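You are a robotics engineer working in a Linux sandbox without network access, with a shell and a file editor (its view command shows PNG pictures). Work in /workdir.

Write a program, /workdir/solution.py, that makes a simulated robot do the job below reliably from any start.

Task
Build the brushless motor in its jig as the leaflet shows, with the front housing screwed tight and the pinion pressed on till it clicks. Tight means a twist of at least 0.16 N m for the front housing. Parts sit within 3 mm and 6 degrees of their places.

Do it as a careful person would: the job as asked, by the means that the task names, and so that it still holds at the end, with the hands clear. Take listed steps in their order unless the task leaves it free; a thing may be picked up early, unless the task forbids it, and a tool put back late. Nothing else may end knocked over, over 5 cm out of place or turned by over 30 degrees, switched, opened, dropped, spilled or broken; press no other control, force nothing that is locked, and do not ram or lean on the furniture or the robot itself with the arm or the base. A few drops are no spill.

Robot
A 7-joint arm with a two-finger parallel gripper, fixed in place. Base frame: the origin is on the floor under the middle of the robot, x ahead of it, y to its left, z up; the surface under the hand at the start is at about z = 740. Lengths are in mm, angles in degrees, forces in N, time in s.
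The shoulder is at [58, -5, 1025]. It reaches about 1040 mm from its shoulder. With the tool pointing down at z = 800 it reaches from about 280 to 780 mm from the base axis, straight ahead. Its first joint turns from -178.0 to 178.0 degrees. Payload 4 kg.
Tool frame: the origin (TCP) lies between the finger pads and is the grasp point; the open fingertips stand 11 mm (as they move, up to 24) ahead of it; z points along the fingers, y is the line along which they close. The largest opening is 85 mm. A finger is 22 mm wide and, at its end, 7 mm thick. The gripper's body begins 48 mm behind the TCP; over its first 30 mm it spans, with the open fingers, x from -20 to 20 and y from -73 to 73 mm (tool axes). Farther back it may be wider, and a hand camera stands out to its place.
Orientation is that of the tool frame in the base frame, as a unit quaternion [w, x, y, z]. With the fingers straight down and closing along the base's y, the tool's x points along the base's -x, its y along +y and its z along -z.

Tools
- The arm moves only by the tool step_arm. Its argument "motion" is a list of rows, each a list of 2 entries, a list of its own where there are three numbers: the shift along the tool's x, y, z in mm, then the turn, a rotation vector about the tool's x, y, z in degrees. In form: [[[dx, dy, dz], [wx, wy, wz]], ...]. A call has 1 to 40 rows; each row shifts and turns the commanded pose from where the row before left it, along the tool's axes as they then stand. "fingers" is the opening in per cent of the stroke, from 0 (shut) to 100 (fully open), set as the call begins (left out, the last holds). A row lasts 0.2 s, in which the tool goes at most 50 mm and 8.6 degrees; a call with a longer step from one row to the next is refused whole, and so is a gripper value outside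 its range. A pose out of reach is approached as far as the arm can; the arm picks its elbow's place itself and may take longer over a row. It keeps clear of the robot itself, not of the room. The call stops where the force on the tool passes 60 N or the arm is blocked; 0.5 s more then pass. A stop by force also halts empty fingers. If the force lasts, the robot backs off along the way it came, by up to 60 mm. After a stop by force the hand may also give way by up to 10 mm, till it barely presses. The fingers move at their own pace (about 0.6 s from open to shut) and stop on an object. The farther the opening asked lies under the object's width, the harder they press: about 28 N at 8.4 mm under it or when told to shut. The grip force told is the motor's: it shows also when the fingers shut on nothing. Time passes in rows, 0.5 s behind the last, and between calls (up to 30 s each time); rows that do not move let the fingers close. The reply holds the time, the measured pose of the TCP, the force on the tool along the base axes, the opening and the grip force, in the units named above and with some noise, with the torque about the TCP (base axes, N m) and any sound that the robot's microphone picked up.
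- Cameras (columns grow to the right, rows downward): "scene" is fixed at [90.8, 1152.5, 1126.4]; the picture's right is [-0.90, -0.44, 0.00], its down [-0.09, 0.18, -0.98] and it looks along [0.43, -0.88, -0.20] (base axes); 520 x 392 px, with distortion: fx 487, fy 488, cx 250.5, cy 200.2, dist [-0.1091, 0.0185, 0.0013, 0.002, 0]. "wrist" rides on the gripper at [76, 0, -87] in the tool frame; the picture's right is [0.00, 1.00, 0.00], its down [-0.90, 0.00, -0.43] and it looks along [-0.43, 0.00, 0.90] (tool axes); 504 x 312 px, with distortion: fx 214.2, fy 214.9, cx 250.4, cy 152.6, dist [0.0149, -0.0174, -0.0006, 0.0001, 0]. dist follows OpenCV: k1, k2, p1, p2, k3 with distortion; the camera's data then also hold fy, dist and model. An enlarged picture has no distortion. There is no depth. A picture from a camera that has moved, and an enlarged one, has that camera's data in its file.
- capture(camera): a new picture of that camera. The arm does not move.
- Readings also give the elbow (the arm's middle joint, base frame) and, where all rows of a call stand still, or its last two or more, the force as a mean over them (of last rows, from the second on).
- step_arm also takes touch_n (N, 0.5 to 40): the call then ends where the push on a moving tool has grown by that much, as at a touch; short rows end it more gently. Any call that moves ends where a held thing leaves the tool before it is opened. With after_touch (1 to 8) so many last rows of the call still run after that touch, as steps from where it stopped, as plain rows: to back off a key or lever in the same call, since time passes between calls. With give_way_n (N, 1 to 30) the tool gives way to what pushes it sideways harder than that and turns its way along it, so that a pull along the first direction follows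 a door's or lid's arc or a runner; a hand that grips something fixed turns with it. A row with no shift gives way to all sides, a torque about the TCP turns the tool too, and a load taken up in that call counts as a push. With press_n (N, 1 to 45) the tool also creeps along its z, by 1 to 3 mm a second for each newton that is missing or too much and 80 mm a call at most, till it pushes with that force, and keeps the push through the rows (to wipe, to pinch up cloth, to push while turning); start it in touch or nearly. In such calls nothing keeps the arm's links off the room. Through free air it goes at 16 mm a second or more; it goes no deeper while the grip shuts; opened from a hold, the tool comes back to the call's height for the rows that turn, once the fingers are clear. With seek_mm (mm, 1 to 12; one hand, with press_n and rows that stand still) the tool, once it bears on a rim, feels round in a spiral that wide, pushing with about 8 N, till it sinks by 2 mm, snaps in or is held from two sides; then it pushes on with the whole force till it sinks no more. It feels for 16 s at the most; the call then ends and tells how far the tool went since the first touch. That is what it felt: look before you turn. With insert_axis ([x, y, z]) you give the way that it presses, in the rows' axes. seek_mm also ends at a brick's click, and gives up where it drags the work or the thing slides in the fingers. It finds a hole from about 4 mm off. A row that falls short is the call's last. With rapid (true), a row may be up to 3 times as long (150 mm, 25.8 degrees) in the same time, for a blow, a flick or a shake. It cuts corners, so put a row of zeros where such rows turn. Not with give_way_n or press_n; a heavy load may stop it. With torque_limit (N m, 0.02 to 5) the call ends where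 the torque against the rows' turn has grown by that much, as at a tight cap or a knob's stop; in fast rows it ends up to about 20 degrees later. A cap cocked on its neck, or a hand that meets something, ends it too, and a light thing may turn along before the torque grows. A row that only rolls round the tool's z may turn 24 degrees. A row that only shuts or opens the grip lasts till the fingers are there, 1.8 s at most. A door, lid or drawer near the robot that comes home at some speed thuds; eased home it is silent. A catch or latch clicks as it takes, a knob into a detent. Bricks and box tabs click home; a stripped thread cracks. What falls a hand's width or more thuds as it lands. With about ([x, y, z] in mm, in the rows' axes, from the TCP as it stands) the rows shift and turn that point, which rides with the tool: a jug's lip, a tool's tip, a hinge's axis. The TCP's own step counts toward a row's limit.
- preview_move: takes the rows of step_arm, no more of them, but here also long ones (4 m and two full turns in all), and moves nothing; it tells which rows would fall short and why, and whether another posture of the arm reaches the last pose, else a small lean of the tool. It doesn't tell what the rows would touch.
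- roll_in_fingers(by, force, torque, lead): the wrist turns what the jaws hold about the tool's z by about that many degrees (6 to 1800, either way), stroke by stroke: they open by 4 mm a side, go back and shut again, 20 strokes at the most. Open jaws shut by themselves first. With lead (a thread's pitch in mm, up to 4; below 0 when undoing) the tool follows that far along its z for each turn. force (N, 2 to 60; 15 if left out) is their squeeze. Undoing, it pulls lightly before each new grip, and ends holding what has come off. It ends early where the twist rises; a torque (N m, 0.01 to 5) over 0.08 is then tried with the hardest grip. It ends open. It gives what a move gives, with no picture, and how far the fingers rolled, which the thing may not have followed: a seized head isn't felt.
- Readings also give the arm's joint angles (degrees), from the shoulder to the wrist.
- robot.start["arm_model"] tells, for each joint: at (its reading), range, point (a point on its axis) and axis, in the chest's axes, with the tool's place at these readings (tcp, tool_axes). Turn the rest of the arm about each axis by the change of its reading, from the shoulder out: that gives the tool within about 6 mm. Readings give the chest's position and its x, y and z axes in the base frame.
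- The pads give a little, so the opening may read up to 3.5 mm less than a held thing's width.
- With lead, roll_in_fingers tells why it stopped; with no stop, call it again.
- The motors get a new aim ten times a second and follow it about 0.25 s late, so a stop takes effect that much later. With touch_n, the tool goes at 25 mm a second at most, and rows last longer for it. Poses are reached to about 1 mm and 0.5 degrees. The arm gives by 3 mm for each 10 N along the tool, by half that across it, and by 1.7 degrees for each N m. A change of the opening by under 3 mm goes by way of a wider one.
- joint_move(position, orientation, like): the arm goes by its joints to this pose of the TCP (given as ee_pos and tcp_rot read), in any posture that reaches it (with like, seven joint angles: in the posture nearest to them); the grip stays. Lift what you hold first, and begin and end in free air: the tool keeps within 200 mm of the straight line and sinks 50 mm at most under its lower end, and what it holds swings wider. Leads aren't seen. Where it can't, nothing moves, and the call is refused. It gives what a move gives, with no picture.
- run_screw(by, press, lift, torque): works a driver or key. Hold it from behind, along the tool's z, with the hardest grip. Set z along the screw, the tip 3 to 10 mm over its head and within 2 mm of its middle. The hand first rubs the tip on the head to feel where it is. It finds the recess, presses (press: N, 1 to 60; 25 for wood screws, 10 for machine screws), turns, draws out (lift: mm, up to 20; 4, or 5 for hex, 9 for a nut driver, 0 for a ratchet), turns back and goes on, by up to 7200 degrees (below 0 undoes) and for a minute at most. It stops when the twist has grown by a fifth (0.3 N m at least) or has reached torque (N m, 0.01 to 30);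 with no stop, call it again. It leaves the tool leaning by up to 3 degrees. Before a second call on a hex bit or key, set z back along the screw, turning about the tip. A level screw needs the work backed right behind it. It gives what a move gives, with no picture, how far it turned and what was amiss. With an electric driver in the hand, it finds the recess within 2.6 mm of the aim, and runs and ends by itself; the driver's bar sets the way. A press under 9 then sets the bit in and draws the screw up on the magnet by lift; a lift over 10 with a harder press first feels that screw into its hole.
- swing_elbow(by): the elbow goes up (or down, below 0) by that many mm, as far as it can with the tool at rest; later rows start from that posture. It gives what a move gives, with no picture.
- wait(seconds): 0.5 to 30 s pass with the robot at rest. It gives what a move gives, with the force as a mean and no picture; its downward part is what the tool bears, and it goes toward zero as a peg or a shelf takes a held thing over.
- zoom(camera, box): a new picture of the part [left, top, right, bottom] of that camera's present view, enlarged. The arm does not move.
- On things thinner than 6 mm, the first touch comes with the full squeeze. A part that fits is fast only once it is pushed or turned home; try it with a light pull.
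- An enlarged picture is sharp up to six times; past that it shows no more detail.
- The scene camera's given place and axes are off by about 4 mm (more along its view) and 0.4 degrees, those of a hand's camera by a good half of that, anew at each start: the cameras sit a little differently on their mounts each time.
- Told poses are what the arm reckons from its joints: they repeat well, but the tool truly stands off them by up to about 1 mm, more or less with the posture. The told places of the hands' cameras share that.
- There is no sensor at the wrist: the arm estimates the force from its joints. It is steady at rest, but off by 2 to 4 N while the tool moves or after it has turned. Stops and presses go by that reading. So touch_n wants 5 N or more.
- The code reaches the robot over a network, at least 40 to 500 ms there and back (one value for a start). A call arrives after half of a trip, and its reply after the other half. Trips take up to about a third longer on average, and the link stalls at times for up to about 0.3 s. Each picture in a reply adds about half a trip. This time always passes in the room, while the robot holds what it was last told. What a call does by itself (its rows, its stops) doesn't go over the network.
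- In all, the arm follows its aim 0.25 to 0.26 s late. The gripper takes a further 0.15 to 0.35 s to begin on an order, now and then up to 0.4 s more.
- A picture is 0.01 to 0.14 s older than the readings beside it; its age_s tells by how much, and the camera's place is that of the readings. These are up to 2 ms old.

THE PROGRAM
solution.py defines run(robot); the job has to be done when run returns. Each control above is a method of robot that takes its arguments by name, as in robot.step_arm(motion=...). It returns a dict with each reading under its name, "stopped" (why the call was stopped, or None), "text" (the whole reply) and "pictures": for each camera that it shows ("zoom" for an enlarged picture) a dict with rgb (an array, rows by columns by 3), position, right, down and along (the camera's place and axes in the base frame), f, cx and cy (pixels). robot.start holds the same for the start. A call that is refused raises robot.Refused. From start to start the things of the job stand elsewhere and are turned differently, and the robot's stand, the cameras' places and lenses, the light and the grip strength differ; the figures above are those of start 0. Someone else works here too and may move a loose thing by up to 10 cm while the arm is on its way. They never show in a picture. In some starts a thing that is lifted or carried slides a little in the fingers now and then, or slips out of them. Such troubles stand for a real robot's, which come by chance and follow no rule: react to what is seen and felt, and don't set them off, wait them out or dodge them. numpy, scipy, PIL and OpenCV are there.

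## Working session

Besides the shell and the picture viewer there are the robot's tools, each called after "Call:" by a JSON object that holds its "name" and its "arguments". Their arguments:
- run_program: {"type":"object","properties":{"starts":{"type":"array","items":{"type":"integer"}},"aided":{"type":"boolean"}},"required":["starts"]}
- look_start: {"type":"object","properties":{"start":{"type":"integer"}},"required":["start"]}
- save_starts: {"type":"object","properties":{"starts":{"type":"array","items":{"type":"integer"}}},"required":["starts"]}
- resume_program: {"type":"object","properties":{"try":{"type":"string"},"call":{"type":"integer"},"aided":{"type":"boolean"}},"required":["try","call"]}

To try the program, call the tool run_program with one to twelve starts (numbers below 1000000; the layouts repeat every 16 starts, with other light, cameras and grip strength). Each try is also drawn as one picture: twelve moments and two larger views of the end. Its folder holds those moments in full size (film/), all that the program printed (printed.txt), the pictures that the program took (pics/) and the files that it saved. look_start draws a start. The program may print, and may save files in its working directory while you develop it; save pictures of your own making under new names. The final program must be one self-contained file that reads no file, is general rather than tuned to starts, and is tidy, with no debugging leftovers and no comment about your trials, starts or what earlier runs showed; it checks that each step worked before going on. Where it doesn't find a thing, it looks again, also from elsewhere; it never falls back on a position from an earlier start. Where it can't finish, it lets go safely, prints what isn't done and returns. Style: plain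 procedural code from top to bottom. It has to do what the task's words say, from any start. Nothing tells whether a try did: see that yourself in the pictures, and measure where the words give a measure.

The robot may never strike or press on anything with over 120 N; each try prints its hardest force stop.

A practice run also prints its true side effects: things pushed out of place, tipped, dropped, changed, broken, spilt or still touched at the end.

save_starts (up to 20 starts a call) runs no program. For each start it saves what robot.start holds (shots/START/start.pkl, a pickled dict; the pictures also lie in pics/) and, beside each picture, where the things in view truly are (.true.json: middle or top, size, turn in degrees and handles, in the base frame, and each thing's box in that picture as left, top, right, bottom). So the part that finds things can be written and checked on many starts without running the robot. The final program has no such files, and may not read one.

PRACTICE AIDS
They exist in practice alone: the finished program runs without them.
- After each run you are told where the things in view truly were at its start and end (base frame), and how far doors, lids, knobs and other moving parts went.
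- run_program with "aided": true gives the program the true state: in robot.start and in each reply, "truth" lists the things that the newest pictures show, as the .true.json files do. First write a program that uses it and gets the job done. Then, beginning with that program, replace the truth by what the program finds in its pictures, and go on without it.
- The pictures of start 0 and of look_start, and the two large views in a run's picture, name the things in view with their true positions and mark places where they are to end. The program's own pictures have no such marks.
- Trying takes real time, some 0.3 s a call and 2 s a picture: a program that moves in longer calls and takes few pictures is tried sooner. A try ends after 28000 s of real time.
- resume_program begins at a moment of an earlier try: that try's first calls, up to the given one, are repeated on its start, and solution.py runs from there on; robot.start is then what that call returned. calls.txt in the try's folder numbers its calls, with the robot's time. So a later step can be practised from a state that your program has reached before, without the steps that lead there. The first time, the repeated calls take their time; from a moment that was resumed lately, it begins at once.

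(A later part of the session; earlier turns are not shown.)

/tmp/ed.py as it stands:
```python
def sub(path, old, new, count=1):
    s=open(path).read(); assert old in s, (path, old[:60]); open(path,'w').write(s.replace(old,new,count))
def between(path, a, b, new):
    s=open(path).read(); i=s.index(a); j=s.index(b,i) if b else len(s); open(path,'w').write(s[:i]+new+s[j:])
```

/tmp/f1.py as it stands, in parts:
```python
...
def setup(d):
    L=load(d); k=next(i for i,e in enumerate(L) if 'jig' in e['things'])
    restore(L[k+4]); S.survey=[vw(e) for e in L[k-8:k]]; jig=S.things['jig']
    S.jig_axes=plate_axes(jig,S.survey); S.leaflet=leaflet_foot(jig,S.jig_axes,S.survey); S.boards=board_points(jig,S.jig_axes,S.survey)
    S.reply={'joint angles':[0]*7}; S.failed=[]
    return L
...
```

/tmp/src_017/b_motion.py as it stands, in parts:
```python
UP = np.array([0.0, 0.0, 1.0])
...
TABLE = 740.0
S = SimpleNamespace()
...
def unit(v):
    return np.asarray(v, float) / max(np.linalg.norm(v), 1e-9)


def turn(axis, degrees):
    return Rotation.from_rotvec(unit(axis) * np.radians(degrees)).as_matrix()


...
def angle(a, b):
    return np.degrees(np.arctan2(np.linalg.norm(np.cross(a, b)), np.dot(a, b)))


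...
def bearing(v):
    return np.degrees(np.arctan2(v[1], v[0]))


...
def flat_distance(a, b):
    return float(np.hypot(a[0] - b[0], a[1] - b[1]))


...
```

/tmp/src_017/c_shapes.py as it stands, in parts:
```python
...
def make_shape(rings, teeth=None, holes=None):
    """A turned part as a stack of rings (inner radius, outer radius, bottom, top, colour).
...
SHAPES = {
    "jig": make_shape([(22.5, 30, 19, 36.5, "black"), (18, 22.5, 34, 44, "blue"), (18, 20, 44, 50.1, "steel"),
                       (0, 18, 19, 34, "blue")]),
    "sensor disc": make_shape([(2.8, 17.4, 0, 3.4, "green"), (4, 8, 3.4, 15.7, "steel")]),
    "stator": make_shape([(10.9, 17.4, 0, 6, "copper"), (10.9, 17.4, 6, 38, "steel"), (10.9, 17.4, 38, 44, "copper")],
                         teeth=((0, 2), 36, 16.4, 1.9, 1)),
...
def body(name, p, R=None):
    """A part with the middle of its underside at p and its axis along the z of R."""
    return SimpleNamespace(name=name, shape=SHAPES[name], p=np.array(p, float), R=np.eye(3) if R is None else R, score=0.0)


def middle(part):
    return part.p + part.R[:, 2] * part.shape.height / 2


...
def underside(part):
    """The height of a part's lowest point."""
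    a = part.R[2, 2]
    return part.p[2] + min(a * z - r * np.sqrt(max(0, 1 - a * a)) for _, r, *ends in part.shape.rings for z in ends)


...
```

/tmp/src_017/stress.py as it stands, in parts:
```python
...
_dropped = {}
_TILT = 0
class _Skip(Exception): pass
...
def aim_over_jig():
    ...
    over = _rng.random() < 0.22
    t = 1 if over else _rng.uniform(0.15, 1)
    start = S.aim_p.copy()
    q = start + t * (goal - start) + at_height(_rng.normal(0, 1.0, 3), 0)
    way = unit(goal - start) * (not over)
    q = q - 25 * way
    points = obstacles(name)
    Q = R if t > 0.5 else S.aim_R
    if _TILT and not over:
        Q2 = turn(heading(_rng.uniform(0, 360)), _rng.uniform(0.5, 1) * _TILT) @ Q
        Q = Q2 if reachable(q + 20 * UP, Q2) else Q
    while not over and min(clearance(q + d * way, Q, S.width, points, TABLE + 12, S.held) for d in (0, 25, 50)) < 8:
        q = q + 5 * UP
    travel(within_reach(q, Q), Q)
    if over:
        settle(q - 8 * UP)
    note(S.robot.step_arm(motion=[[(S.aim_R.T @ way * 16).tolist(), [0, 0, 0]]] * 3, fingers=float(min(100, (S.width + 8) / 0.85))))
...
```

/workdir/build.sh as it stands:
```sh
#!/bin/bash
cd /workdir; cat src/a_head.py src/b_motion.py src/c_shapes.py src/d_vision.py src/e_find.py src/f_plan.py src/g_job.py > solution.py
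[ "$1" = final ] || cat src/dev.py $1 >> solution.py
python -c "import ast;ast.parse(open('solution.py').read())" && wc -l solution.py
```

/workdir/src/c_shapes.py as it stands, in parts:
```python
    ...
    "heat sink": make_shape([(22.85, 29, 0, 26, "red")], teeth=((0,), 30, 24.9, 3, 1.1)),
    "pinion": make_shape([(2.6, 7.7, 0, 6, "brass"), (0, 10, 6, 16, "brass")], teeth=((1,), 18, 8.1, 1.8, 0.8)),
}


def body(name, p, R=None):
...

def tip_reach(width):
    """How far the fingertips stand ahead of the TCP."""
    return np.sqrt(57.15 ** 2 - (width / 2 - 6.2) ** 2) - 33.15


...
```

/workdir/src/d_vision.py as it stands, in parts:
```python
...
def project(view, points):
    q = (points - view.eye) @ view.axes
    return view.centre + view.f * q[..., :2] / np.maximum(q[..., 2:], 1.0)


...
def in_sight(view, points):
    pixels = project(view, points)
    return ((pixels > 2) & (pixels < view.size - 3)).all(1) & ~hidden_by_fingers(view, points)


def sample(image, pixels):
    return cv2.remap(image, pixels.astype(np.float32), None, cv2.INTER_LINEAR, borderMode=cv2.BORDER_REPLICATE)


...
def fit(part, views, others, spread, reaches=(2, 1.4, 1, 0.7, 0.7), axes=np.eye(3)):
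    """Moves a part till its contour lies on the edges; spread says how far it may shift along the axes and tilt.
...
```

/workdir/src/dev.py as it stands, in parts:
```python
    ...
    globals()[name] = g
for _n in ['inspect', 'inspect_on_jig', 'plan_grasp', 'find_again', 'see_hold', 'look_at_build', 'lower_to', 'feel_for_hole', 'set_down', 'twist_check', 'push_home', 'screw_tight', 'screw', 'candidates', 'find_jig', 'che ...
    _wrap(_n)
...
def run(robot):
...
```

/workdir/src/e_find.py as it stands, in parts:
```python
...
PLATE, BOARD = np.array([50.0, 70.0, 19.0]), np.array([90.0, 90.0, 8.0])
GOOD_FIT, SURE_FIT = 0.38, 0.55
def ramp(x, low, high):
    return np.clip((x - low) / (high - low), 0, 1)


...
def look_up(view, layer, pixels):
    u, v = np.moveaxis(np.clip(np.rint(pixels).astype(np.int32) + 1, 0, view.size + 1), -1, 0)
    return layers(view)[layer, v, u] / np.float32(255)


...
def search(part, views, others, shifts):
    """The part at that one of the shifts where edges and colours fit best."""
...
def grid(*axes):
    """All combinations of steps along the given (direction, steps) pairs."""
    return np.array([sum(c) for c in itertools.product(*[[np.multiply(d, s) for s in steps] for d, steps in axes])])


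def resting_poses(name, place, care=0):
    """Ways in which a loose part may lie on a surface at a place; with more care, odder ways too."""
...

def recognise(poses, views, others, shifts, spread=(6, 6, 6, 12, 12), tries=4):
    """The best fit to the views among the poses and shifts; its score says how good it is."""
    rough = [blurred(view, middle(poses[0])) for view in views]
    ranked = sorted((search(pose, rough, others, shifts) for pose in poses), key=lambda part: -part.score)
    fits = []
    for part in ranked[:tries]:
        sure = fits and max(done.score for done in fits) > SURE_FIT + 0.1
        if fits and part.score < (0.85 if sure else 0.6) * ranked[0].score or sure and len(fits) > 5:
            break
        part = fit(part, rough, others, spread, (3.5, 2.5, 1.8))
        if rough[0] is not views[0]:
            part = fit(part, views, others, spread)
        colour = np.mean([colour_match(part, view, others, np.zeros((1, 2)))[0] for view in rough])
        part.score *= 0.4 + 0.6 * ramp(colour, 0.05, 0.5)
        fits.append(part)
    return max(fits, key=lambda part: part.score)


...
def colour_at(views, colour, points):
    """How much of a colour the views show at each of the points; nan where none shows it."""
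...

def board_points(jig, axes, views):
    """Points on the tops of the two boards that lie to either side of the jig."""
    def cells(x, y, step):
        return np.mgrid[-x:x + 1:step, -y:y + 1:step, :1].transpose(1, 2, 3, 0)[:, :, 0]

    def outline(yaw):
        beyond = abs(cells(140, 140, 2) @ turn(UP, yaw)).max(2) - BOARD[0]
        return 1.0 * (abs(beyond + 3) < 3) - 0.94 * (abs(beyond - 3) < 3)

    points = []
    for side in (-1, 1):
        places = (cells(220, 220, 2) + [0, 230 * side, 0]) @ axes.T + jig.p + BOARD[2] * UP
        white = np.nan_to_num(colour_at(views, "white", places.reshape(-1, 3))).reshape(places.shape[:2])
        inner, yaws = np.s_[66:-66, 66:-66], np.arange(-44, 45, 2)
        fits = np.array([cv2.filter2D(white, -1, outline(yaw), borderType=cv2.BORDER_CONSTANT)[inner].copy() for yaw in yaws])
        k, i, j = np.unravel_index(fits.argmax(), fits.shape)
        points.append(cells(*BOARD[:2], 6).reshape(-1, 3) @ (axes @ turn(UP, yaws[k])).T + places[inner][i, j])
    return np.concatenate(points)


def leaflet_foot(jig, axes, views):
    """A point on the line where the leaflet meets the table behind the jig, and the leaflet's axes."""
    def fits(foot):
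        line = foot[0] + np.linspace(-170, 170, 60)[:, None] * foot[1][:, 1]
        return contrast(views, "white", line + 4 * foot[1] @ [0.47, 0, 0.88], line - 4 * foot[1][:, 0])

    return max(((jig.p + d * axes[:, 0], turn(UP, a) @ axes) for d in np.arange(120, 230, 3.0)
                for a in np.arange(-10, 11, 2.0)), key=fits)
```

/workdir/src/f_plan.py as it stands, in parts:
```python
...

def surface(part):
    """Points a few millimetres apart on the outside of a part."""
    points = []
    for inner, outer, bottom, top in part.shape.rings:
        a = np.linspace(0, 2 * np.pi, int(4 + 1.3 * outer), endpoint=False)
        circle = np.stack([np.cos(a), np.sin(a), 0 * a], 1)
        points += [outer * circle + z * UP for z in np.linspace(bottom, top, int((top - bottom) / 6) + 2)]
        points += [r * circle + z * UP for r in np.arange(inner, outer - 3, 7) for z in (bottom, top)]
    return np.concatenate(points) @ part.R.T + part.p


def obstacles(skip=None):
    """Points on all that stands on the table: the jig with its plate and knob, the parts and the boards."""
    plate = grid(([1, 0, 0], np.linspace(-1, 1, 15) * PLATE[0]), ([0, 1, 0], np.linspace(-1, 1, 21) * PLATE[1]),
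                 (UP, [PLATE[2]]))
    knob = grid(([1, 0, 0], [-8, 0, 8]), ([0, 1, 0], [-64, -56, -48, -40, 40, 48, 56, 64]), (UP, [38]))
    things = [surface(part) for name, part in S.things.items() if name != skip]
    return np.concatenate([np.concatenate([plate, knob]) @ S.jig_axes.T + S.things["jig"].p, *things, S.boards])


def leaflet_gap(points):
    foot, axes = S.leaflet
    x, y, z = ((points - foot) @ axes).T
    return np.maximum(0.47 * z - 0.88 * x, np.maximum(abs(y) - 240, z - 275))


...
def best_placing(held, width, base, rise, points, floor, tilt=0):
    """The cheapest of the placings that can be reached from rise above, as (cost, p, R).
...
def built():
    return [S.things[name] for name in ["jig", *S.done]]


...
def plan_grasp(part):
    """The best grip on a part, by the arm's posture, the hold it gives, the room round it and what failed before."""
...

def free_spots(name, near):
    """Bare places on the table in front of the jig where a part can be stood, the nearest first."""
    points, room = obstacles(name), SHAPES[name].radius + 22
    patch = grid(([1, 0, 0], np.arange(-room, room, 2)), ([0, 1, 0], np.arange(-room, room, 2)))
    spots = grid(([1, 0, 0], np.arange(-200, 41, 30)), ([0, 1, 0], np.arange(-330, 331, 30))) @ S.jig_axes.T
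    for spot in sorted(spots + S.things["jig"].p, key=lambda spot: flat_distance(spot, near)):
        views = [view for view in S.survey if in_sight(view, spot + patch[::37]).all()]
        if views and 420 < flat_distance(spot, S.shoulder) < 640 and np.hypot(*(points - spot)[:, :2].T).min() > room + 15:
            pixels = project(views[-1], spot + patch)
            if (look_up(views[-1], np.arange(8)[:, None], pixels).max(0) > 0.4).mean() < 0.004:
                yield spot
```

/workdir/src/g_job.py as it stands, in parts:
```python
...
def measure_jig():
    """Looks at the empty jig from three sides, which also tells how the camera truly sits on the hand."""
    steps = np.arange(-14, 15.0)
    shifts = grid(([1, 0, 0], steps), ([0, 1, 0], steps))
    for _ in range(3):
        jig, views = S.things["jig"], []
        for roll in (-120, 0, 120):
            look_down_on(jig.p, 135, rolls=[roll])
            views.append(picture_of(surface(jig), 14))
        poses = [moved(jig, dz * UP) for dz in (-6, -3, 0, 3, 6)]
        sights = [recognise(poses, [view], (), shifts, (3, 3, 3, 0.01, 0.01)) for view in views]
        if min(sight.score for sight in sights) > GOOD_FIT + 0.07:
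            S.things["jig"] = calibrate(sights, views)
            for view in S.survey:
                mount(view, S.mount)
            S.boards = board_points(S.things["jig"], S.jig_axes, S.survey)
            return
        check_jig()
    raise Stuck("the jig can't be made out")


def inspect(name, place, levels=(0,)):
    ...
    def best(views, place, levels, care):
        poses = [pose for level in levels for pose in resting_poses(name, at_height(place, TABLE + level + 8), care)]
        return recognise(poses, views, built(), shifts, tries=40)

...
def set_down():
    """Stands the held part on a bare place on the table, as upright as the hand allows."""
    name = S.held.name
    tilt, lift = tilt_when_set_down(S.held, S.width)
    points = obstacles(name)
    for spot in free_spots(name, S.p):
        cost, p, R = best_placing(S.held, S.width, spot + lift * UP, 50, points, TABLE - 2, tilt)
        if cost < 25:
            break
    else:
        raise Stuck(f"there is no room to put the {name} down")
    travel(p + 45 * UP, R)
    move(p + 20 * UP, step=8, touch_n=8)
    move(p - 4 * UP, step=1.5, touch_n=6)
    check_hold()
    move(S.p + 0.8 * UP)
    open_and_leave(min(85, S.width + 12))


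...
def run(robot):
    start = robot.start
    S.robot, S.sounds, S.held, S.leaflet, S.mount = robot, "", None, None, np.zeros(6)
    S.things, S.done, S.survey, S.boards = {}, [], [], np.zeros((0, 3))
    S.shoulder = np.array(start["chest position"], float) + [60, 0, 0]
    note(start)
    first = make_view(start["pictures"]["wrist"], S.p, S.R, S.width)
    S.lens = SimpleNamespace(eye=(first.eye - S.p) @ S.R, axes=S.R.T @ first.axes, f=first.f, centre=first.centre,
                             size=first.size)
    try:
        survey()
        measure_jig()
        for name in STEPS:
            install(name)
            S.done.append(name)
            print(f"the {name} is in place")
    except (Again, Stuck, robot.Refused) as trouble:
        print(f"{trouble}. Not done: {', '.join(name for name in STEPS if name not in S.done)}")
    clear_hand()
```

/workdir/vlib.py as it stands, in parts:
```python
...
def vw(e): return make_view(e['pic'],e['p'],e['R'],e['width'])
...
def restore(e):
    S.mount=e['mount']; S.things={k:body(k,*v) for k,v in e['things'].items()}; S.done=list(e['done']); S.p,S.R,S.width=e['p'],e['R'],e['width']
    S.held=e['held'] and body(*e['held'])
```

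View /workdir/pics/a.png

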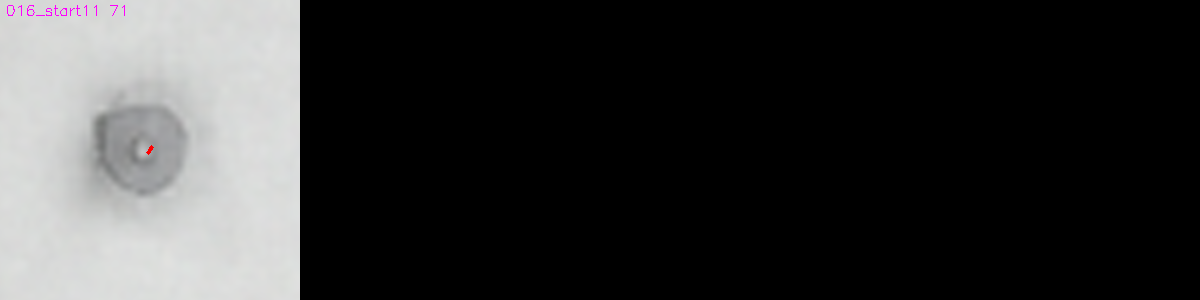

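```bash
cd /workdir && cat > /tmp/e2.py <<'EOF'
exec(open('/tmp/ed.py').read())
c,d,e,f,g='src/c_shapes.py','src/d_vision.py','src/e_find.py','src/f_plan.py','src/g_job.py'
sub(c,'''teeth=((1,), 18, 8.1, 1.8, 0.8)),
''','''teeth=((1,), 18, 8.1, 1.8, 0.8)),
    "cup": make_shape([(10.7, 14.7, 0, 15, "steel")]),
    "peg": make_shape([(0, 7.5, 0, 8.5, "steel"), (0, 2.5, 8.5, 17, "steel")]),
''')
# surface() moves to the shapes
s=open(f).read(); i=s.index('def surface'); j=s.index('def obstacles'); surf=s[i:j]; open(f,'w').write(s[:i]+s[j:])
sub(c,'def tip_reach',surf+'def tip_reach')
between(e,'def board_points','def leaflet_foot','''def cells(x, y, step):
    """A level grid of points round the origin."""
    return np.mgrid[-x:x + 1:step, -y:y + 1:step, :1].transpose(1, 2, 3, 0)[:, :, 0]


def find_board(near, axes, views):
    """The board that lies within 90 mm of a place and roughly along the axes."""
    def outline(yaw):
        beyond = abs(cells(140, 140, 2) @ turn(UP, yaw)).max(2) - BOARD[0]
        return 1.0 * (abs(beyond + 3) < 3) - 0.94 * (abs(beyond - 3) < 3)

    places, inner, yaws = cells(220, 220, 2) @ axes.T + near, np.s_[66:-66, 66:-66], np.arange(-44, 45, 2)
    white = np.nan_to_num(colour_at(views, "white", places.reshape(-1, 3) + BOARD[2] * UP)).reshape(places.shape[:2])
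    fits = np.array([cv2.filter2D(white, -1, outline(yaw))[inner].copy() for yaw in yaws])
    k, i, j = np.unravel_index(fits.argmax(), fits.shape)
    return SimpleNamespace(p=places[inner][i, j], R=axes @ turn(UP, yaws[k]), size=BOARD)


def find_holders(boards, views):
    """The rotor's cup, which stands toward a corner of one board, and the fan's peg a quarter turn from it."""
    found = []
    for board, quarter in itertools.product(boards, range(4)):
        R = board.R @ turn(UP, 90 * quarter)
        cup, peg = body("cup", board.p + R @ [-45, 45, BOARD[2]]), body("peg", board.p + R @ [-50, -40, BOARD[2]])
        nearest = sorted(views, key=lambda view: flat_distance(view.eye, cup.p))[:2]
        cup = search(cup, nearest, (), cells(6, 6, 1.5).reshape(-1, 3))
        found.append([fit(cup, nearest, (), (3, 3, 0.1, 0.01, 0.01), (2, 1.4, 1)), peg])
    holders = max(found, key=lambda pair: pair[0].score)
    return holders if holders[0].score > GOOD_FIT else []


''')
sub(e,'''def recognise(poses, views, others, shifts, spread=(6, 6, 6, 12, 12), tries=4):
    """The best fit to the views among the poses and shifts; its score says how good it is."""
''','''def slabs():
    """The jig's plate and the boards."""
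    return [SimpleNamespace(p=S.things["jig"].p, R=S.jig_axes, size=PLATE), *S.boards]


def sunk(part):
    """How deep a part would reach into the table or a slab."""
    points = surface(part)
    return max(TABLE - underside(part), *((slab.size - abs((points - slab.p) @ slab.R)).min(1).max() for slab in slabs()))


def recognise(poses, views, others, shifts, spread=(6, 6, 6, 12, 12), tries=4, resting=False):
    """The best fit to the views among the poses and shifts; its score says how good it is."""
''')
sub(e,'''        fits.append(part)
''','''        part.score *= ramp(sunk(part), 9, 2.5) if resting else 1
        fits.append(part)
''')
between(f,'def obstacles','def leaflet_gap','''def obstacles(skip=None):
    """Points on all that stands on the table: the jig with its knob, the parts, the slabs and the holders."""
    knob = grid(([1, 0, 0], [-8, 0, 8]), ([0, 1, 0], [-64, -56, -48, -40, 40, 48, 56, 64]), (UP, [38]))
    tops = [(cells(*slab.size[:2], 5).reshape(-1, 3) + slab.size[2] * UP) @ slab.R.T + slab.p for slab in slabs()]
    things = [surface(part) for part in (*S.things.values(), *S.holders) if part.name != skip]
    return np.concatenate([knob @ S.jig_axes.T + S.things["jig"].p, *tops, *things])


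''')
between(f,'def free_spots',None,'''def free_spots(name, near):
    """Places on the table in front of the jig where a part can be stood; first those that are near and look bare."""
    points, room = obstacles(name), SHAPES[name].radius + 22
    patch, spots, costs, tints = cells(room, room, 2).reshape(-1, 3), [], [], []
    for spot in (cells(120, 330, 30).reshape(-1, 3) - [80, 0, 0]) @ S.jig_axes.T + S.things["jig"].p:
        views = [view for view in S.survey if in_sight(view, spot + patch[::37]).all()]
        if views and 400 < flat_distance(spot, S.shoulder) < 660 and np.hypot(*(points - spot)[:, :2].T).min() > room + 15:
            pixels = project(views[-1], spot + patch)
            busy = (look_up(views[-1], np.arange(8)[:, None], pixels).max(0) > 0.65).mean()
            spots.append(spot)
            costs.append(flat_distance(spot, near) + 3e4 * busy)
            tints.append(unit(sample(views[-1].rgb, pixels[None]).mean((0, 1))))
    return [spots[k] for k in np.argsort(costs) if angle(tints[k], np.median(tints, 0)) < 5]
''')
sub(g,'''            S.boards = board_points(S.things["jig"], S.jig_axes, S.survey)
''','''            S.boards = [find_board(S.things["jig"].p + side * 230 * S.jig_axes[:, 1], S.jig_axes, S.survey) for side in (-1, 1)]
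            S.holders = find_holders(S.boards, S.survey)
''')
sub(g,"S.things, S.done, S.survey, S.boards = {}, [], [], np.zeros((0, 3))","S.things, S.done, S.boards, S.holders = {}, [], [], []")
sub(g,"return recognise(poses, views, built(), shifts, tries=40)","return recognise(poses, views, built(), shifts, tries=40, resting=True)")
sub(g,'''    points = obstacles(name)
    for spot in free_spots(name, S.p):
        cost, p, R = best_placing(S.held, S.width, spot + lift * UP, 50, points, TABLE - 2, tilt)
        if cost < 25:
            break
    else:
        raise Stuck''','''    points, options = obstacles(name), [(np.inf, None, None)]
    for spot in free_spots(name, S.p):
        options.append(best_placing(S.held, S.width, spot + lift * UP, 50, points, TABLE - 2, tilt))
        if options[-1][0] < 25:
            break
    cost, p, R = min(options, key=lambda option: option[0])
    if cost == np.inf:
        raise Stuck''')
sub('/tmp/f1.py','S.boards=board_points(jig,S.jig_axes,S.survey)','S.boards=[find_board(jig.p + side * 230 * S.jig_axes[:, 1], S.jig_axes, S.survey) for side in (-1, 1)]; S.holders=find_holders(S.boards,S.survey)')
sub('src/dev.py',"'find_jig',","'find_jig', 'find_holders',")
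EOF
python /tmp/e2.py && ./build.sh && cat > /tmp/c3.py <<'EOF'
exec(open('/tmp/f1.py').read().split("if __name__")[0])
for d in sorted(glob.glob('runs/018_start2*')):
    t=time.time(); L=setup(d); t=time.time()-t
    fan=[e['things']['cooling fan'][0] for e in L if len(e['done'])==3 and e['held'] is None][3]
    sp=free_spots('heat sink',S.things['jig'].p)
    print(d,'%.1fs'%t,[ (b.p[:2].round().tolist(),round(bearing(b.R[:,0]))) for b in S.boards],'cup %.2f'%S.holders[0].score,'peg err',(S.holders[1].p-fan).round(1),len(sp),len(free_spots('pinion',S.things['jig'].p)),sp[0].round())
L=setup('runs/018_start205')
for a,b in ((64,65),(66+1,68),(86,87),(83,84)):
    restore(L[a]); views=[vw(L[a]),vw(L[b])]; steps=np.arange(-15, 16, 1.5)
    shifts = grid(([1, 0, 0], steps), ([0, 1, 0], steps), (UP, [-8, -4, 0, 4, 9]))
    part=recognise(resting_poses('pinion',np.array([273,-615,748.]),1),views,built(),shifts,tries=40,resting=True)
    S.things['pinion']=part; t=time.time(); g=plan_grasp(part)
    print(middle(part).round(1),angle(part.R[:,2],UP).round(),round(part.score,2),g and (round(g.cost),round(angle(g.R[:,2],-UP)),round(angle(g.R[:,1],S.holders[0].p-part.p))),time.time()-t)
EOF
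OMP_NUM_THREADS=1 python /tmp/c3.py
```

```text
1683 solution.py
runs/018_start200 11.6s [([636.0, -99.0], 20), ([654.0, 323.0], 6)] cup 0.43 peg err [ 1.  -0.7 -8.7] 28 35 [475. 182. 740.]Traceback (most recent call last):
  File "/tmp/c3.py", line 6, in <module>
    print(d,'%.1fs'%t,[ (b.p[:2].round().tolist(),round(bearing(b.R[:,0]))) for b in S.boards],'cup %.2f'%S.holders[0].score,'peg err',(S.holders[1].p-fan).round(1),len(sp),len(free_spots('pinion',S.things['jig'].p)),sp[0].round())
                                                                                                          ~~~~~~~~~^^^
IndexError: list index out of range
```

```bash
cd /workdir && python - <<'EOF'
exec(open('/tmp/ed.py').read())
sub('src/e_find.py','''        nearest = sorted(views, key=lambda view: flat_distance(view.eye, cup.p))[:2]
''','''        nearest = sorted(views, key=lambda view: (-in_sight(view, surface(cup)).mean(), flat_distance(view.eye, cup.p)))[:2]
''')
EOF
OMP_NUM_THREADS=1 python /tmp/c3.py; cat > /tmp/c4.py <<'EOF'
exec(open('/tmp/f1.py').read().split("if __name__")[0])
import cProfile,pstats
cProfile.run("setup('runs/018_start200')",'/tmp/prof'); pstats.Stats('/tmp/prof').sort_stats('cumtime').print_stats(14)
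EOF
OMP_NUM_THREADS=1 python /tmp/c4.py | tail -22
```

```text
runs/018_start200 9.1s [([636.0, -99.0], 20), ([654.0, 323.0], 6)] cup 0.43 peg err [ 1.  -0.7 -8.7] 28 35 [475. 182. 740.]
runs/018_start201 10.3s [([596.0, -90.0], 1), ([616.0, 342.0], -9)] cup 0.58 peg err [ 1.4 -1.  -9. ] 26 43 [455. 182. 740.]
runs/018_start202 10.5s [([592.0, -84.0], 4), ([599.0, 362.0], 10)] cup 0.56 peg err [ 1.1 -0.5 -9. ] 26 31 [455. 111. 740.]
runs/018_start203 10.8s [([646.0, -190.0], -2), ([646.0, 232.0], -2)] cup 0.62 peg err [-1.   1.8 -9. ] 42 64 [506.  19. 740.]
runs/018_start204 11.2s [([572.0, -25.0], -8), ([622.0, 397.0], 8)] cup 0.65 peg err [ 0.  -1.7 -9.4] 34 46 [455. 172. 740.]
runs/018_start205 11.0s [([265.0, -652.0], -42), ([583.0, -330.0], -44)] cup 0.62 peg err [-0.8  1.9 -9.1] 29 51 [ 336. -377.  740.]
runs/018_start206 10.5s [([685.0, -92.0], 3), ([732.0, 315.0], 7)] cup 0.50 peg err [ 2.  -0.4 -9.2] 41 42 [557. 183. 740.]
runs/018_start207 10.1s [([640.0, -238.0], 2), ([661.0, 198.0], -6)] cup 0.60 peg err [ 1.6  1.4 -8.2] 43 43 [505. -30. 740.]
runs/018_start208 10.8s [([682.0, -120.0], -9), ([696.0, 330.0], 1)] cup 0.54 peg err [-0.5 -1.7 -9.3] 36 48 [525.  94. 740.]
runs/018_start209 9.9s [([572.0, -15.0], -1), ([594.0, 382.0], -1)] cup 0.56 peg err [-1.   1.4 -9.2] 12 31 [393. 226. 740.]
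runs/018_start210 10.4s [([643.0, -39.0], 2), ([643.0, 381.0], 2)] cup 0.55 peg err [ 0.1 -1.6 -8.5] 39 54 [504. 171. 740.]
runs/018_start211 10.9s [([593.0, -168.0], 12), ([595.0, 282.0], 2)] cup 0.58 peg err [ 0.3 -0.3 -8.5] 13 30 [455.  70. 740.]
[ 271.  -617.6  755.9] 179.0 0.71 (302, 31, 103) 1.678591012954712
[ 271.  -617.7  755.8] 177.0 0.68 (305, 33, 102) 1.729125738143921
[ 271.3 -617.4  755.4] 180.0 0.72 (302, 30, 77) 2.47988224029541
[ 271.2 -617.4  755.4] 180.0 0.72 (303, 30, 103) 1.8554542064666748
         591944 function calls (591417 primitive calls) in 11.566 seconds

   Ordered by: cumulative time
   List reduced from 231 to 14 due to restriction <14>

   ncalls  tottime  percall  cumtime  percall filename:lineno(function)
        1    0.000    0.000   11.566   11.566 {built-in method builtins.exec}
        1    0.006    0.006   11.566   11.566 <string>:1(<module>)
        1    0.000    0.000   11.560   11.560 <string>:2(setup)
     1056    0.172    0.000    7.943    0.008 e_find.py:153(colour_at)
  902/375    0.007    0.000    6.170    0.016 {built-in method builtins.max}
      527    0.009    0.000    6.018    0.011 e_find.py:163(contrast)
        2    0.015    0.008    4.854    2.427 e_find.py:185(find_board)
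     8592    0.208    0.000    4.656    0.001 d_vision.py:39(in_sight)
     8608    1.163    0.000    4.013    0.000 c_shapes.py:126(hidden_by_fingers)
        1    0.000    0.000    3.385    3.385 e_find.py:211(leaflet_foot)
      407    0.024    0.000    3.316    0.008 e_find.py:213(fits)
    53537    3.302    0.000    3.302    0.000 {method 'reduce' of 'numpy.ufunc' objects}
     8464    0.434    0.000    2.826    0.000 e_find.py:36(look_up)
        1    0.000    0.000    2.784    2.784 e_find.py:167(plate_axes)
```

```bash
cd /workdir && sed -i 's/^_TILT = 0/_TILT = 35/; s/    if _TILT and not over:/    if _rng.random() < 0.5 and not over:/' src/stress.py && sed -i 's/holders\[0\].score > GOOD_FIT else/holders[0].score > GOOD_FIT - 0.05 else/' src/e_find.py && ./build.sh src/stress.py
```

```text
1738 solution.py
```

Call:
{"name": "run_program", "arguments": {"starts": [212,213,214,215,216,217,218,219,220,221], "aided": true}}

```text
start 212: the program ran to its end; ended at 1253 s after 671 calls; force stops 0; side effects: none; picture: runs/019_start212/film.png
truly, at the start (base frame, mm): sensor disc middle [699.0, 244.0, 748.0], turned 40.0 degrees; stator middle [686.0, 464.0, 770.0], turned -103.0 degrees; rotor middle [452.0, 360.0, 777.0], turned 95.0 degrees; cooling fan middle [547.0, -53.0, 761.0], turned -87.0 degrees; heat sink middle [347.0, 376.0, 753.0], turned 59.0 degrees; front housing middle [637.0, 43.0, 776.0], turned -105.0 degrees; brass pinion middle [632.0, -56.0, 756.0], turned -87.0 degrees; rotor board middle [594.0, -10.0, 751.0], turned -87.0 degrees; motor jig middle [595.0, 220.0, 765.0], turned -90.0 degrees; motor leaflet middle [858.0, 237.0, 873.0], turned -89.0 degrees
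truly, at the end (base frame, mm): heat sink middle [595.0, 220.0, 790.0], turned -1.0 degrees; front housing middle [595.0, 220.0, 812.0], turned -121.0 degrees; brass pinion middle [595.0, 220.0, 852.0], turned -34.0 degrees; motor jig middle [595.0, 220.0, 765.0], turned -90.0 degrees; rotor board middle [594.0, -10.0, 751.0], turned -87.0 degrees; stator board middle [612.0, 437.0, 744.0], turned -88.0 degrees; motor leaflet middle [858.0, 237.0, 873.0], turned -89.0 degrees
the sensor disc slipped out of the fingers; looking again
the sensor disc is in place
the stator slipped out of the fingers; looking again
the stator is in place
the rotor slipped out of the fingers; looking again
the rotor is in place
the cooling fan slipped out of the fingers; looking again
the cooling fan is in place
the front housing slipped out of the fingers; looking again
the front housing is in place
the heat sink slipped out of the fingers; looking again
the heat sink is in place
the pinion slipped out of the fingers; looking again
the pinion is in place

start 213: the program ran to its end; ended at 1098 s after 545 calls; force stops 0; side effects: none; picture: runs/019_start213/film.png
truly, at the start (base frame, mm): sensor disc middle [704.0, 175.0, 756.0], turned 4.0 degrees; stator middle [622.0, 168.0, 770.0], turned 49.0 degrees; rotor middle [665.0, -398.0, 777.0], turned 32.0 degrees; cooling fan middle [545.0, -330.0, 761.0], turned -90.0 degrees; heat sink middle [716.0, -14.0, 753.0], turned 174.0 degrees; front housing middle [637.0, -255.0, 776.0], turned -90.0 degrees; brass pinion middle [639.0, -319.0, 756.0], turned -151.0 degrees; motor jig middle [595.0, -80.0, 765.0], turned -90.0 degrees; stator board middle [627.0, 129.0, 744.0], turned -87.0 degrees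; rotor board middle [595.0, -290.0, 751.0], turned -90.0 degrees; motor leaflet middle [863.0, -84.0, 873.0], turned -90.0 degrees
truly, at the end (base frame, mm): heat sink middle [595.0, -80.0, 790.0], turned 69.0 degrees; front housing middle [595.0, -80.0, 812.0], turned 108.0 degrees; brass pinion middle [595.0, -80.0, 852.0], turned -138.0 degrees; motor jig middle [595.0, -80.0, 765.0], turned -90.0 degrees; stator board middle [627.0, 129.0, 744.0], turned -87.0 degrees; rotor board middle [595.0, -290.0, 751.0], turned -90.0 degrees; motor leaflet middle [863.0, -84.0, 873.0], turned -90.0 degrees
the sensor disc slipped out of the fingers; looking again
the sensor disc is in place
the stator slipped out of the fingers; looking again
the stator is in place
the rotor slipped out of the fingers; looking again
the rotor slipped out of the fingers; looking again
the rotor is in place
the cooling fan slipped out of the fingers; looking again
the cooling fan is in place
the front housing slipped out of the fingers; looking again
the front housing is in place
the heat sink slipped out of the fingers; looking again
the heat sink is in place
the pinion slipped out of the fingers; looking again
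the pinion is in place

start 214: the program ran to its end; ended at 7453 s after 4049 calls; force stops 0; side effects: none; picture: runs/019_start214/film.png
truly, at the start (base frame, mm): sensor disc middle [695.0, 254.0, 753.0], turned 177.0 degrees; stator middle [512.0, 303.0, 770.0], turned 57.0 degrees; rotor middle [703.0, -20.0, 777.0], turned 101.0 degrees; cooling fan middle [533.0, -123.0, 761.0], turned -82.0 degrees; heat sink middle [444.0, 447.0, 753.0], turned 51.0 degrees; front housing middle [613.0, -35.0, 776.0], turned -82.0 degrees; brass pinion middle [615.0, -86.0, 756.0], turned 81.0 degrees; rotor board middle [577.0, -76.0, 751.0], turned -82.0 degrees; motor jig middle [595.0, 120.0, 765.0], turned -90.0 degrees
truly, at the end (base frame, mm): stator middle [598.0, 115.0, 806.0], turned 63.0 degrees; rotor middle [602.0, 108.0, 821.0], turned 112.0 degrees; cooling fan middle [568.0, 68.0, 762.0], turned -51.0 degrees; heat sink middle [516.0, 184.0, 753.0], turned 102.0 degrees; front housing middle [554.0, 245.0, 776.0], turned 57.0 degrees; brass pinion middle [630.0, 84.0, 766.0], turned 108.0 degrees; towel tray middle [325.0, -695.0, 755.0], turned -90.0 degrees
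ay; looking again
the hand was stopped on its way; looking again
the hand was stopped on its way; looking again
the hand was stopped on its way; looking again
the hand was stopped on its way; looking again
the hand was stopped on its way; looking again
the hand was stopped on its way; looking again
STUCK the cooling fan doesn't go into its place
the front housing slipped out of the fingers; looking again
the hand was stopped on its way; looking again
the hand was stopped on its way; looking again
the hand was stopped on its way; looking again
the hand was stopped on its way; looking again
the hand was stopped on its way; looking again
the hand was stopped on its way; looking again
the hand was stopped on its way; looking again
the hand was stopped on its way; looking again
the hand was stopped on its way; looking again
the hand was stopped on its way; looking again
the hand was stopped on its way; looking again
the hand was stopped on its way; looking again
the hand was stopped on its way; looking again
the hand was stopped on its way; looking again
the hand was stopped on its way; looking again
the hand was stopped on its way; looking again
the hand was stopped on its way; looking again
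the hand was stopped on its way; looking again
the hand was stopped on its way; looking again
STUCK the front housing doesn't go into its place
the heat sink slipped out of the fingers; looking again
the hand was stopped on its way; looking again
the hand was stopped on its way; looking again
the hand was stopped on its way; looking again
the hand was stopped on its way; looking again
the hand was stopped on its way; looking again
the hand was stopped on its way; looking again
the hand was stopped on its way; looking again
the hand was stopped on its way; looking again
the hand was stopped on its way; looking again
the hand was stopped on its way; looking again
the hand was stopped on its way; looking again
the hand was stopped on its way; looking again
the hand was stopped on its way; looking again
the hand was stopped on its way; looking again
the hand was stopped on its way; looking again
the hand was stopped on its way; looking again
the hand was stopped on its way; looking again
the hand was stopped on its way; looking again
the hand was stopped on its way; looking again
STUCK the heat sink doesn't go into its place
the pinion slipped out of the fingers; looking again
STUCK the jig is nowhere to be seen
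aborted. Not done: cooling fan, front housing, heat sink, pinion

start 215: the program ran to its end; ended at 8529 s after 4207 calls; force stops 0; side effects: none; picture: runs/019_start215/film.png
truly, at the start (base frame, mm): sensor disc middle [440.0, 309.0, 748.0], turned 70.0 degrees; stator middle [426.0, 217.0, 762.0], turned -1.0 degrees; rotor middle [493.0, -239.0, 785.0], turned 44.0 degrees; cooling fan middle [524.0, -189.0, 761.0], turned -89.0 degrees; heat sink middle [698.0, 8.0, 753.0], turned 86.0 degrees; front housing middle [635.0, -86.0, 776.0], turned -177.0 degrees; brass pinion middle [609.0, -196.0, 756.0], turned -89.0 degrees; rotor board middle [574.0, -149.0, 751.0], turned -89.0 degrees
truly, at the end (base frame, mm): heat sink middle [691.0, 29.0, 753.0], turned 83.0 degrees; front housing middle [595.0, 70.0, 817.0], turned -161.0 degrees
was stopped on its way; looking again
the hand was stopped on its way; looking again
the hand was stopped on its way; looking again
the hand was stopped on its way; looking again
the hand was stopped on its way; looking again
the hand was stopped on its way; looking again
the hand was stopped on its way; looking again
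the hand was stopped on its way; looking again
the hand was stopped on its way; looking again
STUCK the front housing doesn't go into its place
the heat sink slipped out of the fingers; looking again
the hand was stopped on its way; looking again
the hand was stopped on its way; looking again
the hand was stopped on its way; looking again
the hand was stopped on its way; looking again
the hand was stopped on its way; looking again
the hand was stopped on its way; looking again
the hand was stopped on its way; looking again
the hand was stopped on its way; looking again
the hand was stopped on its way; looking again
the hand was stopped on its way; looking again
the hand was stopped on its way; looking again
the hand was stopped on its way; looking again
the hand was stopped on its way; looking again
the hand was stopped on its way; looking again
the hand was stopped on its way; looking again
the hand was stopped on its way; looking again
the hand was stopped on its way; looking again
the hand was stopped on its way; looking again
the hand was stopped on its way; looking again
STUCK the heat sink doesn't go into its place
the pinion slipped out of the fingers; looking again
the hand was stopped on its way; looking again
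the hand was stopped on its way; looking again
the hand was stopped on its way; looking again
the hand was stopped on its way; looking again
the hand was stopped on its way; looking again
the hand was stopped on its way; looking again
the hand was stopped on its way; looking again
the hand was stopped on its way; looking again
the hand was stopped on its way; looking again
the hand was stopped on its way; looking again
the hand was stopped on its way; looking again
the hand was stopped on its way; looking again
the hand was stopped on its way; looking again
the hand was stopped on its way; looking again
the hand was stopped on its way; looking again
the hand was stopped on its way; looking again
the hand was stopped on its way; looking again
the hand was stopped on its way; looking again
the hand was stopped on its way; looking again
STUCK the pinion doesn't go into its place
aborted. Not done: front housing, heat sink, pinion

start 216: the program ran to its end; ended at 1530 s after 854 calls; force stops 0; side effects: none; picture: runs/019_start216/film.png
truly, at the start (base frame, mm): sensor disc middle [546.0, 222.0, 748.0], turned -117.0 degrees; stator middle [467.0, 88.0, 762.0], turned 70.0 degrees; rotor middle [774.0, 191.0, 777.0], turned 179.0 degrees; cooling fan middle [601.0, -154.0, 761.0], turned -71.0 degrees; heat sink middle [464.0, 336.0, 753.0], turned -91.0 degrees; front housing middle [664.0, -53.0, 776.0], turned -71.0 degrees; brass pinion middle [684.0, -134.0, 756.0], turned -71.0 degrees; rotor board middle [636.0, -100.0, 751.0], turned -71.0 degrees; motor jig middle [645.0, 120.0, 765.0], turned -90.0 degrees
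truly, at the end (base frame, mm): 
the sensor disc slipped out of the fingers; looking again
the sensor disc is in place
the stator slipped out of the fingers; looking again
the stator slipped out of the fingers; looking again
the stator is in place
the rotor slipped out of the fingers; looking again
the rotor is no longer where it was; looking again
the fingers didn't close on the rotor; looking again
the rotor is no longer where it was; looking again
the rotor is in place
the cooling fan slipped out of the fingers; looking again
the cooling fan is no longer where it was; looking again
the fingers didn't close on the cooling fan; looking again
the cooling fan is in place
the front housing slipped out of the fingers; looking again
the front housing is in place
the heat sink slipped out of the fingers; looking again
the heat sink is in place
the pinion slipped out of the fingers; looking again
the pinion is in place

start 217: the program ran to its end; ended at 1786 s after 985 calls; force stops 0; side effects: none; picture: runs/019_start217/film.png
truly, at the start (base frame, mm): sensor disc middle [691.0, 51.0, 748.0], turned -118.0 degrees; stator middle [421.0, 90.0, 762.0], turned -128.0 degrees; rotor middle [648.0, -198.0, 777.0], turned -59.0 degrees; cooling fan middle [545.0, -130.0, 761.0], turned -90.0 degrees; heat sink middle [652.0, 460.0, 753.0], turned -116.0 degrees; front housing middle [637.0, -55.0, 776.0], turned -90.0 degrees; brass pinion middle [643.0, -114.0, 756.0], turned 33.0 degrees; rotor board middle [595.0, -90.0, 751.0], turned -90.0 degrees
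truly, at the end (base frame, mm): heat sink middle [595.0, 121.0, 790.0], turned -152.0 degrees; front housing middle [595.0, 120.0, 812.0], turned 98.0 degrees; brass pinion middle [595.0, 120.0, 852.0], turned 162.0 degrees; motor jig middle [595.0, 120.0, 765.0], turned -90.0 degrees; rotor board middle [595.0, -90.0, 751.0], turned -90.0 degrees; motor leaflet middle [846.0, 101.0, 873.0], turned -91.0 degrees; stator board middle [617.0, 342.0, 744.0], turned -99.0 degrees
the sensor disc slipped out of the fingers; looking again
the sensor disc slipped out of the fingers; looking again
the sensor disc is in place
the stator slipped out of the fingers; looking again
the stator is in place
the rotor slipped out of the fingers; looking again
the rotor is no longer where it was; looking again
the rotor is in place
the cooling fan slipped out of the fingers; looking again
the cooling fan is no longer where it was; looking again
the cooling fan is in place
the front housing slipped out of the fingers; looking again
the front housing is in place
the heat sink slipped out of the fingers; looking again
the heat sink is in place
the pinion slipped out of the fingers; looking again
the pinion slipped out of the fingers; looking again
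the fingers didn't close on the pinion; looking again
the fingers didn't close on the pinion; looking again
the pinion is in place

start 218: the program ran to its end; ended at 2023 s after 1106 calls; force stops 0; side effects: none; picture: runs/019_start218/film.png
truly, at the start (base frame, mm): sensor disc middle [704.0, 350.0, 753.0], turned -13.0 degrees; stator middle [491.0, 471.0, 762.0], turned 87.0 degrees; rotor middle [730.0, -93.0, 777.0], turned -1.0 degrees; cooling fan middle [543.0, -126.0, 761.0], turned -87.0 degrees; heat sink middle [415.0, 203.0, 753.0], turned -169.0 degrees; front housing middle [632.0, 51.0, 763.0], turned 176.0 degrees; brass pinion middle [628.0, -130.0, 756.0], turned -87.0 degrees; motor jig middle [595.0, 170.0, 765.0], turned -90.0 degrees; stator board middle [599.0, 361.0, 744.0], turned -80.0 degrees; motor leaflet middle [851.0, 180.0, 873.0], turned -93.0 degrees; rotor board middle [591.0, -84.0, 751.0], turned -87.0 degrees
truly, at the end (base frame, mm): heat sink middle [601.0, 169.0, 790.0], turned 163.0 degrees; front housing middle [601.0, 169.0, 812.0], turned -166.0 degrees; brass pinion middle [601.0, 169.0, 852.0], turned -62.0 degrees; motor jig middle [601.0, 169.0, 765.0], turned -85.0 degrees; rotor board middle [591.0, -84.0, 751.0], turned -87.0 degrees; stator board middle [599.0, 361.0, 744.0], turned -80.0 degrees; motor leaflet middle [851.0, 180.0, 873.0], turned -93.0 degrees
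the sensor disc slipped out of the fingers; looking again
the sensor disc is in place
the stator slipped out of the fingers; looking again
the stator is in place
the rotor slipped out of the fingers; looking again
the rotor slipped out of the fingers; looking again
the rotor slipped out of the fingers; looking again
the rotor is in place
the cooling fan slipped out of the fingers; looking again
the cooling fan is in place
the front housing slipped out of the fingers; looking again
the front housing is in place
the heat sink slipped out of the fingers; looking again
the heat sink is in place
the pinion slipped out of the fingers; looking again
the pinion slipped out of the fingers; looking again
the pinion is in place

start 219: the program ran to its end; ended at 1678 s after 848 calls; force stops 0; side effects: none; picture: runs/019_start219/film.png
truly, at the start (base frame, mm): sensor disc middle [601.0, 220.0, 756.0], turned 113.0 degrees; stator middle [743.0, 38.0, 762.0], turned 22.0 degrees; rotor middle [541.0, -287.0, 777.0], turned 103.0 degrees; cooling fan middle [595.0, -230.0, 761.0], turned -90.0 degrees; heat sink middle [621.0, 142.0, 761.0], turned -70.0 degrees; front housing middle [699.0, -133.0, 776.0], turned -154.0 degrees; brass pinion middle [680.0, -238.0, 756.0], turned -90.0 degrees; motor jig middle [645.0, 20.0, 765.0], turned -90.0 degrees; rotor board middle [645.0, -190.0, 751.0], turned -90.0 degrees; motor leaflet middle [914.0, -10.0, 873.0], turned -90.0 degrees; stator board middle [645.0, 230.0, 744.0], turned -90.0 degrees
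truly, at the end (base frame, mm): heat sink middle [645.0, 20.0, 790.0], turned -76.0 degrees; front housing middle [645.0, 20.0, 812.0], turned -159.0 degrees; brass pinion middle [645.0, 20.0, 852.0], turned -80.0 degrees; motor jig middle [645.0, 20.0, 765.0], turned -90.0 degrees; rotor board middle [645.0, -190.0, 751.0], turned -90.0 degrees; stator board middle [645.0, 230.0, 744.0], turned -90.0 degrees; motor leaflet middle [914.0, -10.0, 873.0], turned -90.0 degrees
the sensor disc slipped out of the fingers; looking again
the sensor disc is in place
the stator slipped out of the fingers; looking again
the stator is in place
the rotor slipped out of the fingers; looking again
the rotor is in place
the cooling fan slipped out of the fingers; looking again
the cooling fan is in place
the front housing slipped out of the fingers; looking again
the front housing is in place
the heat sink slipped out of the fingers; looking again
the heat sink is in place
the pinion slipped out of the fingers; looking again
the pinion is in place

start 220: the program ran to its end; ended at 1961 s after 936 calls; force stops 0; side effects: none; picture: runs/019_start220/film.png
truly, at the start (base frame, mm): sensor disc middle [549.0, 367.0, 756.0], turned 97.0 degrees; stator middle [697.0, 143.0, 762.0], turned 179.0 degrees; rotor middle [589.0, -178.0, 777.0], turned -131.0 degrees; cooling fan middle [516.0, -56.0, 761.0], turned -99.0 degrees; heat sink middle [706.0, 476.0, 759.0], turned 43.0 degrees; front housing middle [614.0, -26.0, 776.0], turned -24.0 degrees; brass pinion middle [599.0, -77.0, 756.0], turned -99.0 degrees; motor jig middle [595.0, 170.0, 765.0], turned -90.0 degrees; stator board middle [621.0, 396.0, 744.0], turned -82.0 degrees; rotor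 board middle [572.0, -24.0, 751.0], turned -99.0 degrees; motor leaflet middle [856.0, 171.0, 873.0], turned -91.0 degrees
truly, at the end (base frame, mm): stator middle [595.0, 170.0, 800.0], turned -117.0 degrees; rotor middle [629.0, 79.0, 750.0], turned -113.0 degrees; cooling fan middle [591.0, 168.0, 826.0], turned -67.0 degrees; heat sink middle [458.0, 235.0, 753.0], turned 88.0 degrees; front housing middle [484.0, 144.0, 768.0], turned 80.0 degrees; brass pinion middle [531.0, -157.0, 748.0], turned -119.0 degrees; rotor board middle [572.0, -25.0, 751.0], turned -99.0 degrees; motor jig middle [595.0, 170.0, 765.0], turned -90.0 degrees
the sensor disc is no longer where it was; looking again
the sensor disc slipped out of the fingers; looking again
the sensor disc is in place
the stator slipped out of the fingers; looking again
the stator slipped out of the fingers; looking again
the stator is in place
the rotor slipped out of the fingers; looking again
there is no way to grip the rotor; looking again
there is no way to grip the rotor; looking again
there is no way to grip the rotor; looking again
there is no way to grip the rotor; looking again
there is no way to grip the rotor; looking again
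there is no way to grip the rotor; looking again
there is no way to grip the rotor; looking again
there is no way to grip the rotor; looking again
there is no way to grip the rotor; looking again
there is no way to grip the rotor; looking again
there is no way to grip the rotor; looking again
there is no way to grip the rotor; looking again
there is no way to grip the rotor; looking again
there is no way to grip the rotor; looking again
there is no way to grip the rotor; looking again
there is no way to grip the rotor; looking again
there is no way to grip the rotor; looking again
there is no way to grip the rotor; looking again
there is no way to grip the rotor; looking again
STUCK the rotor doesn't go into its place
the cooling fan slipped out of the fingers; looking again
the front housing slipped out of the fingers; looking again
the front housing slipped out of the fingers; looking again
recovered front housing
the heat sink slipped out of the fingers; looking again
recovered heat sink
the pinion slipped out of the fingers; looking again
recovered pinion
aborted. Not done: rotor, cooling fan, front housing, heat sink, pinion

start 221: the program ran to its end; ended at 1531 s after 770 calls; force stops 0; side effects: none; picture: runs/019_start221/film.png
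truly, at the start (base frame, mm): sensor disc middle [505.0, -562.0, 748.0], turned -70.0 degrees; stator middle [408.0, -256.0, 762.0], turned 117.0 degrees; rotor middle [152.0, -527.0, 777.0], turned -100.0 degrees; cooling fan middle [203.0, -650.0, 761.0], turned -131.0 degrees; heat sink middle [638.0, -403.0, 761.0], turned -175.0 degrees; front housing middle [332.0, -618.0, 776.0], turned -6.0 degrees; brass pinion middle [234.0, -716.0, 756.0], turned -90.0 degrees
truly, at the end (base frame, mm): heat sink middle [435.0, -478.0, 790.0], turned 175.0 degrees; front housing middle [435.0, -477.0, 812.0], turned -27.0 degrees; brass pinion middle [434.0, -477.0, 852.0], turned -33.0 degrees; motor jig middle [435.0, -477.0, 765.0], turned -135.0 degrees; stator board middle [585.0, -330.0, 744.0], turned -134.0 degrees; rotor board middle [267.0, -653.0, 751.0], turned -131.0 degrees; motor leaflet middle [611.0, -675.0, 873.0], turned -135.0 degrees
the sensor disc slipped out of the fingers; looking again
the sensor disc is in place
the stator slipped out of the fingers; looking again
the stator is in place
the rotor slipped out of the fingers; looking again
the rotor is in place
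the cooling fan slipped out of the fingers; looking again
the cooling fan is in place
the front housing slipped out of the fingers; looking again
the front housing is in place
the heat sink slipped out of the fingers; looking again
the heat sink is in place
the pinion slipped out of the fingers; looking again
the pinion is in place
```

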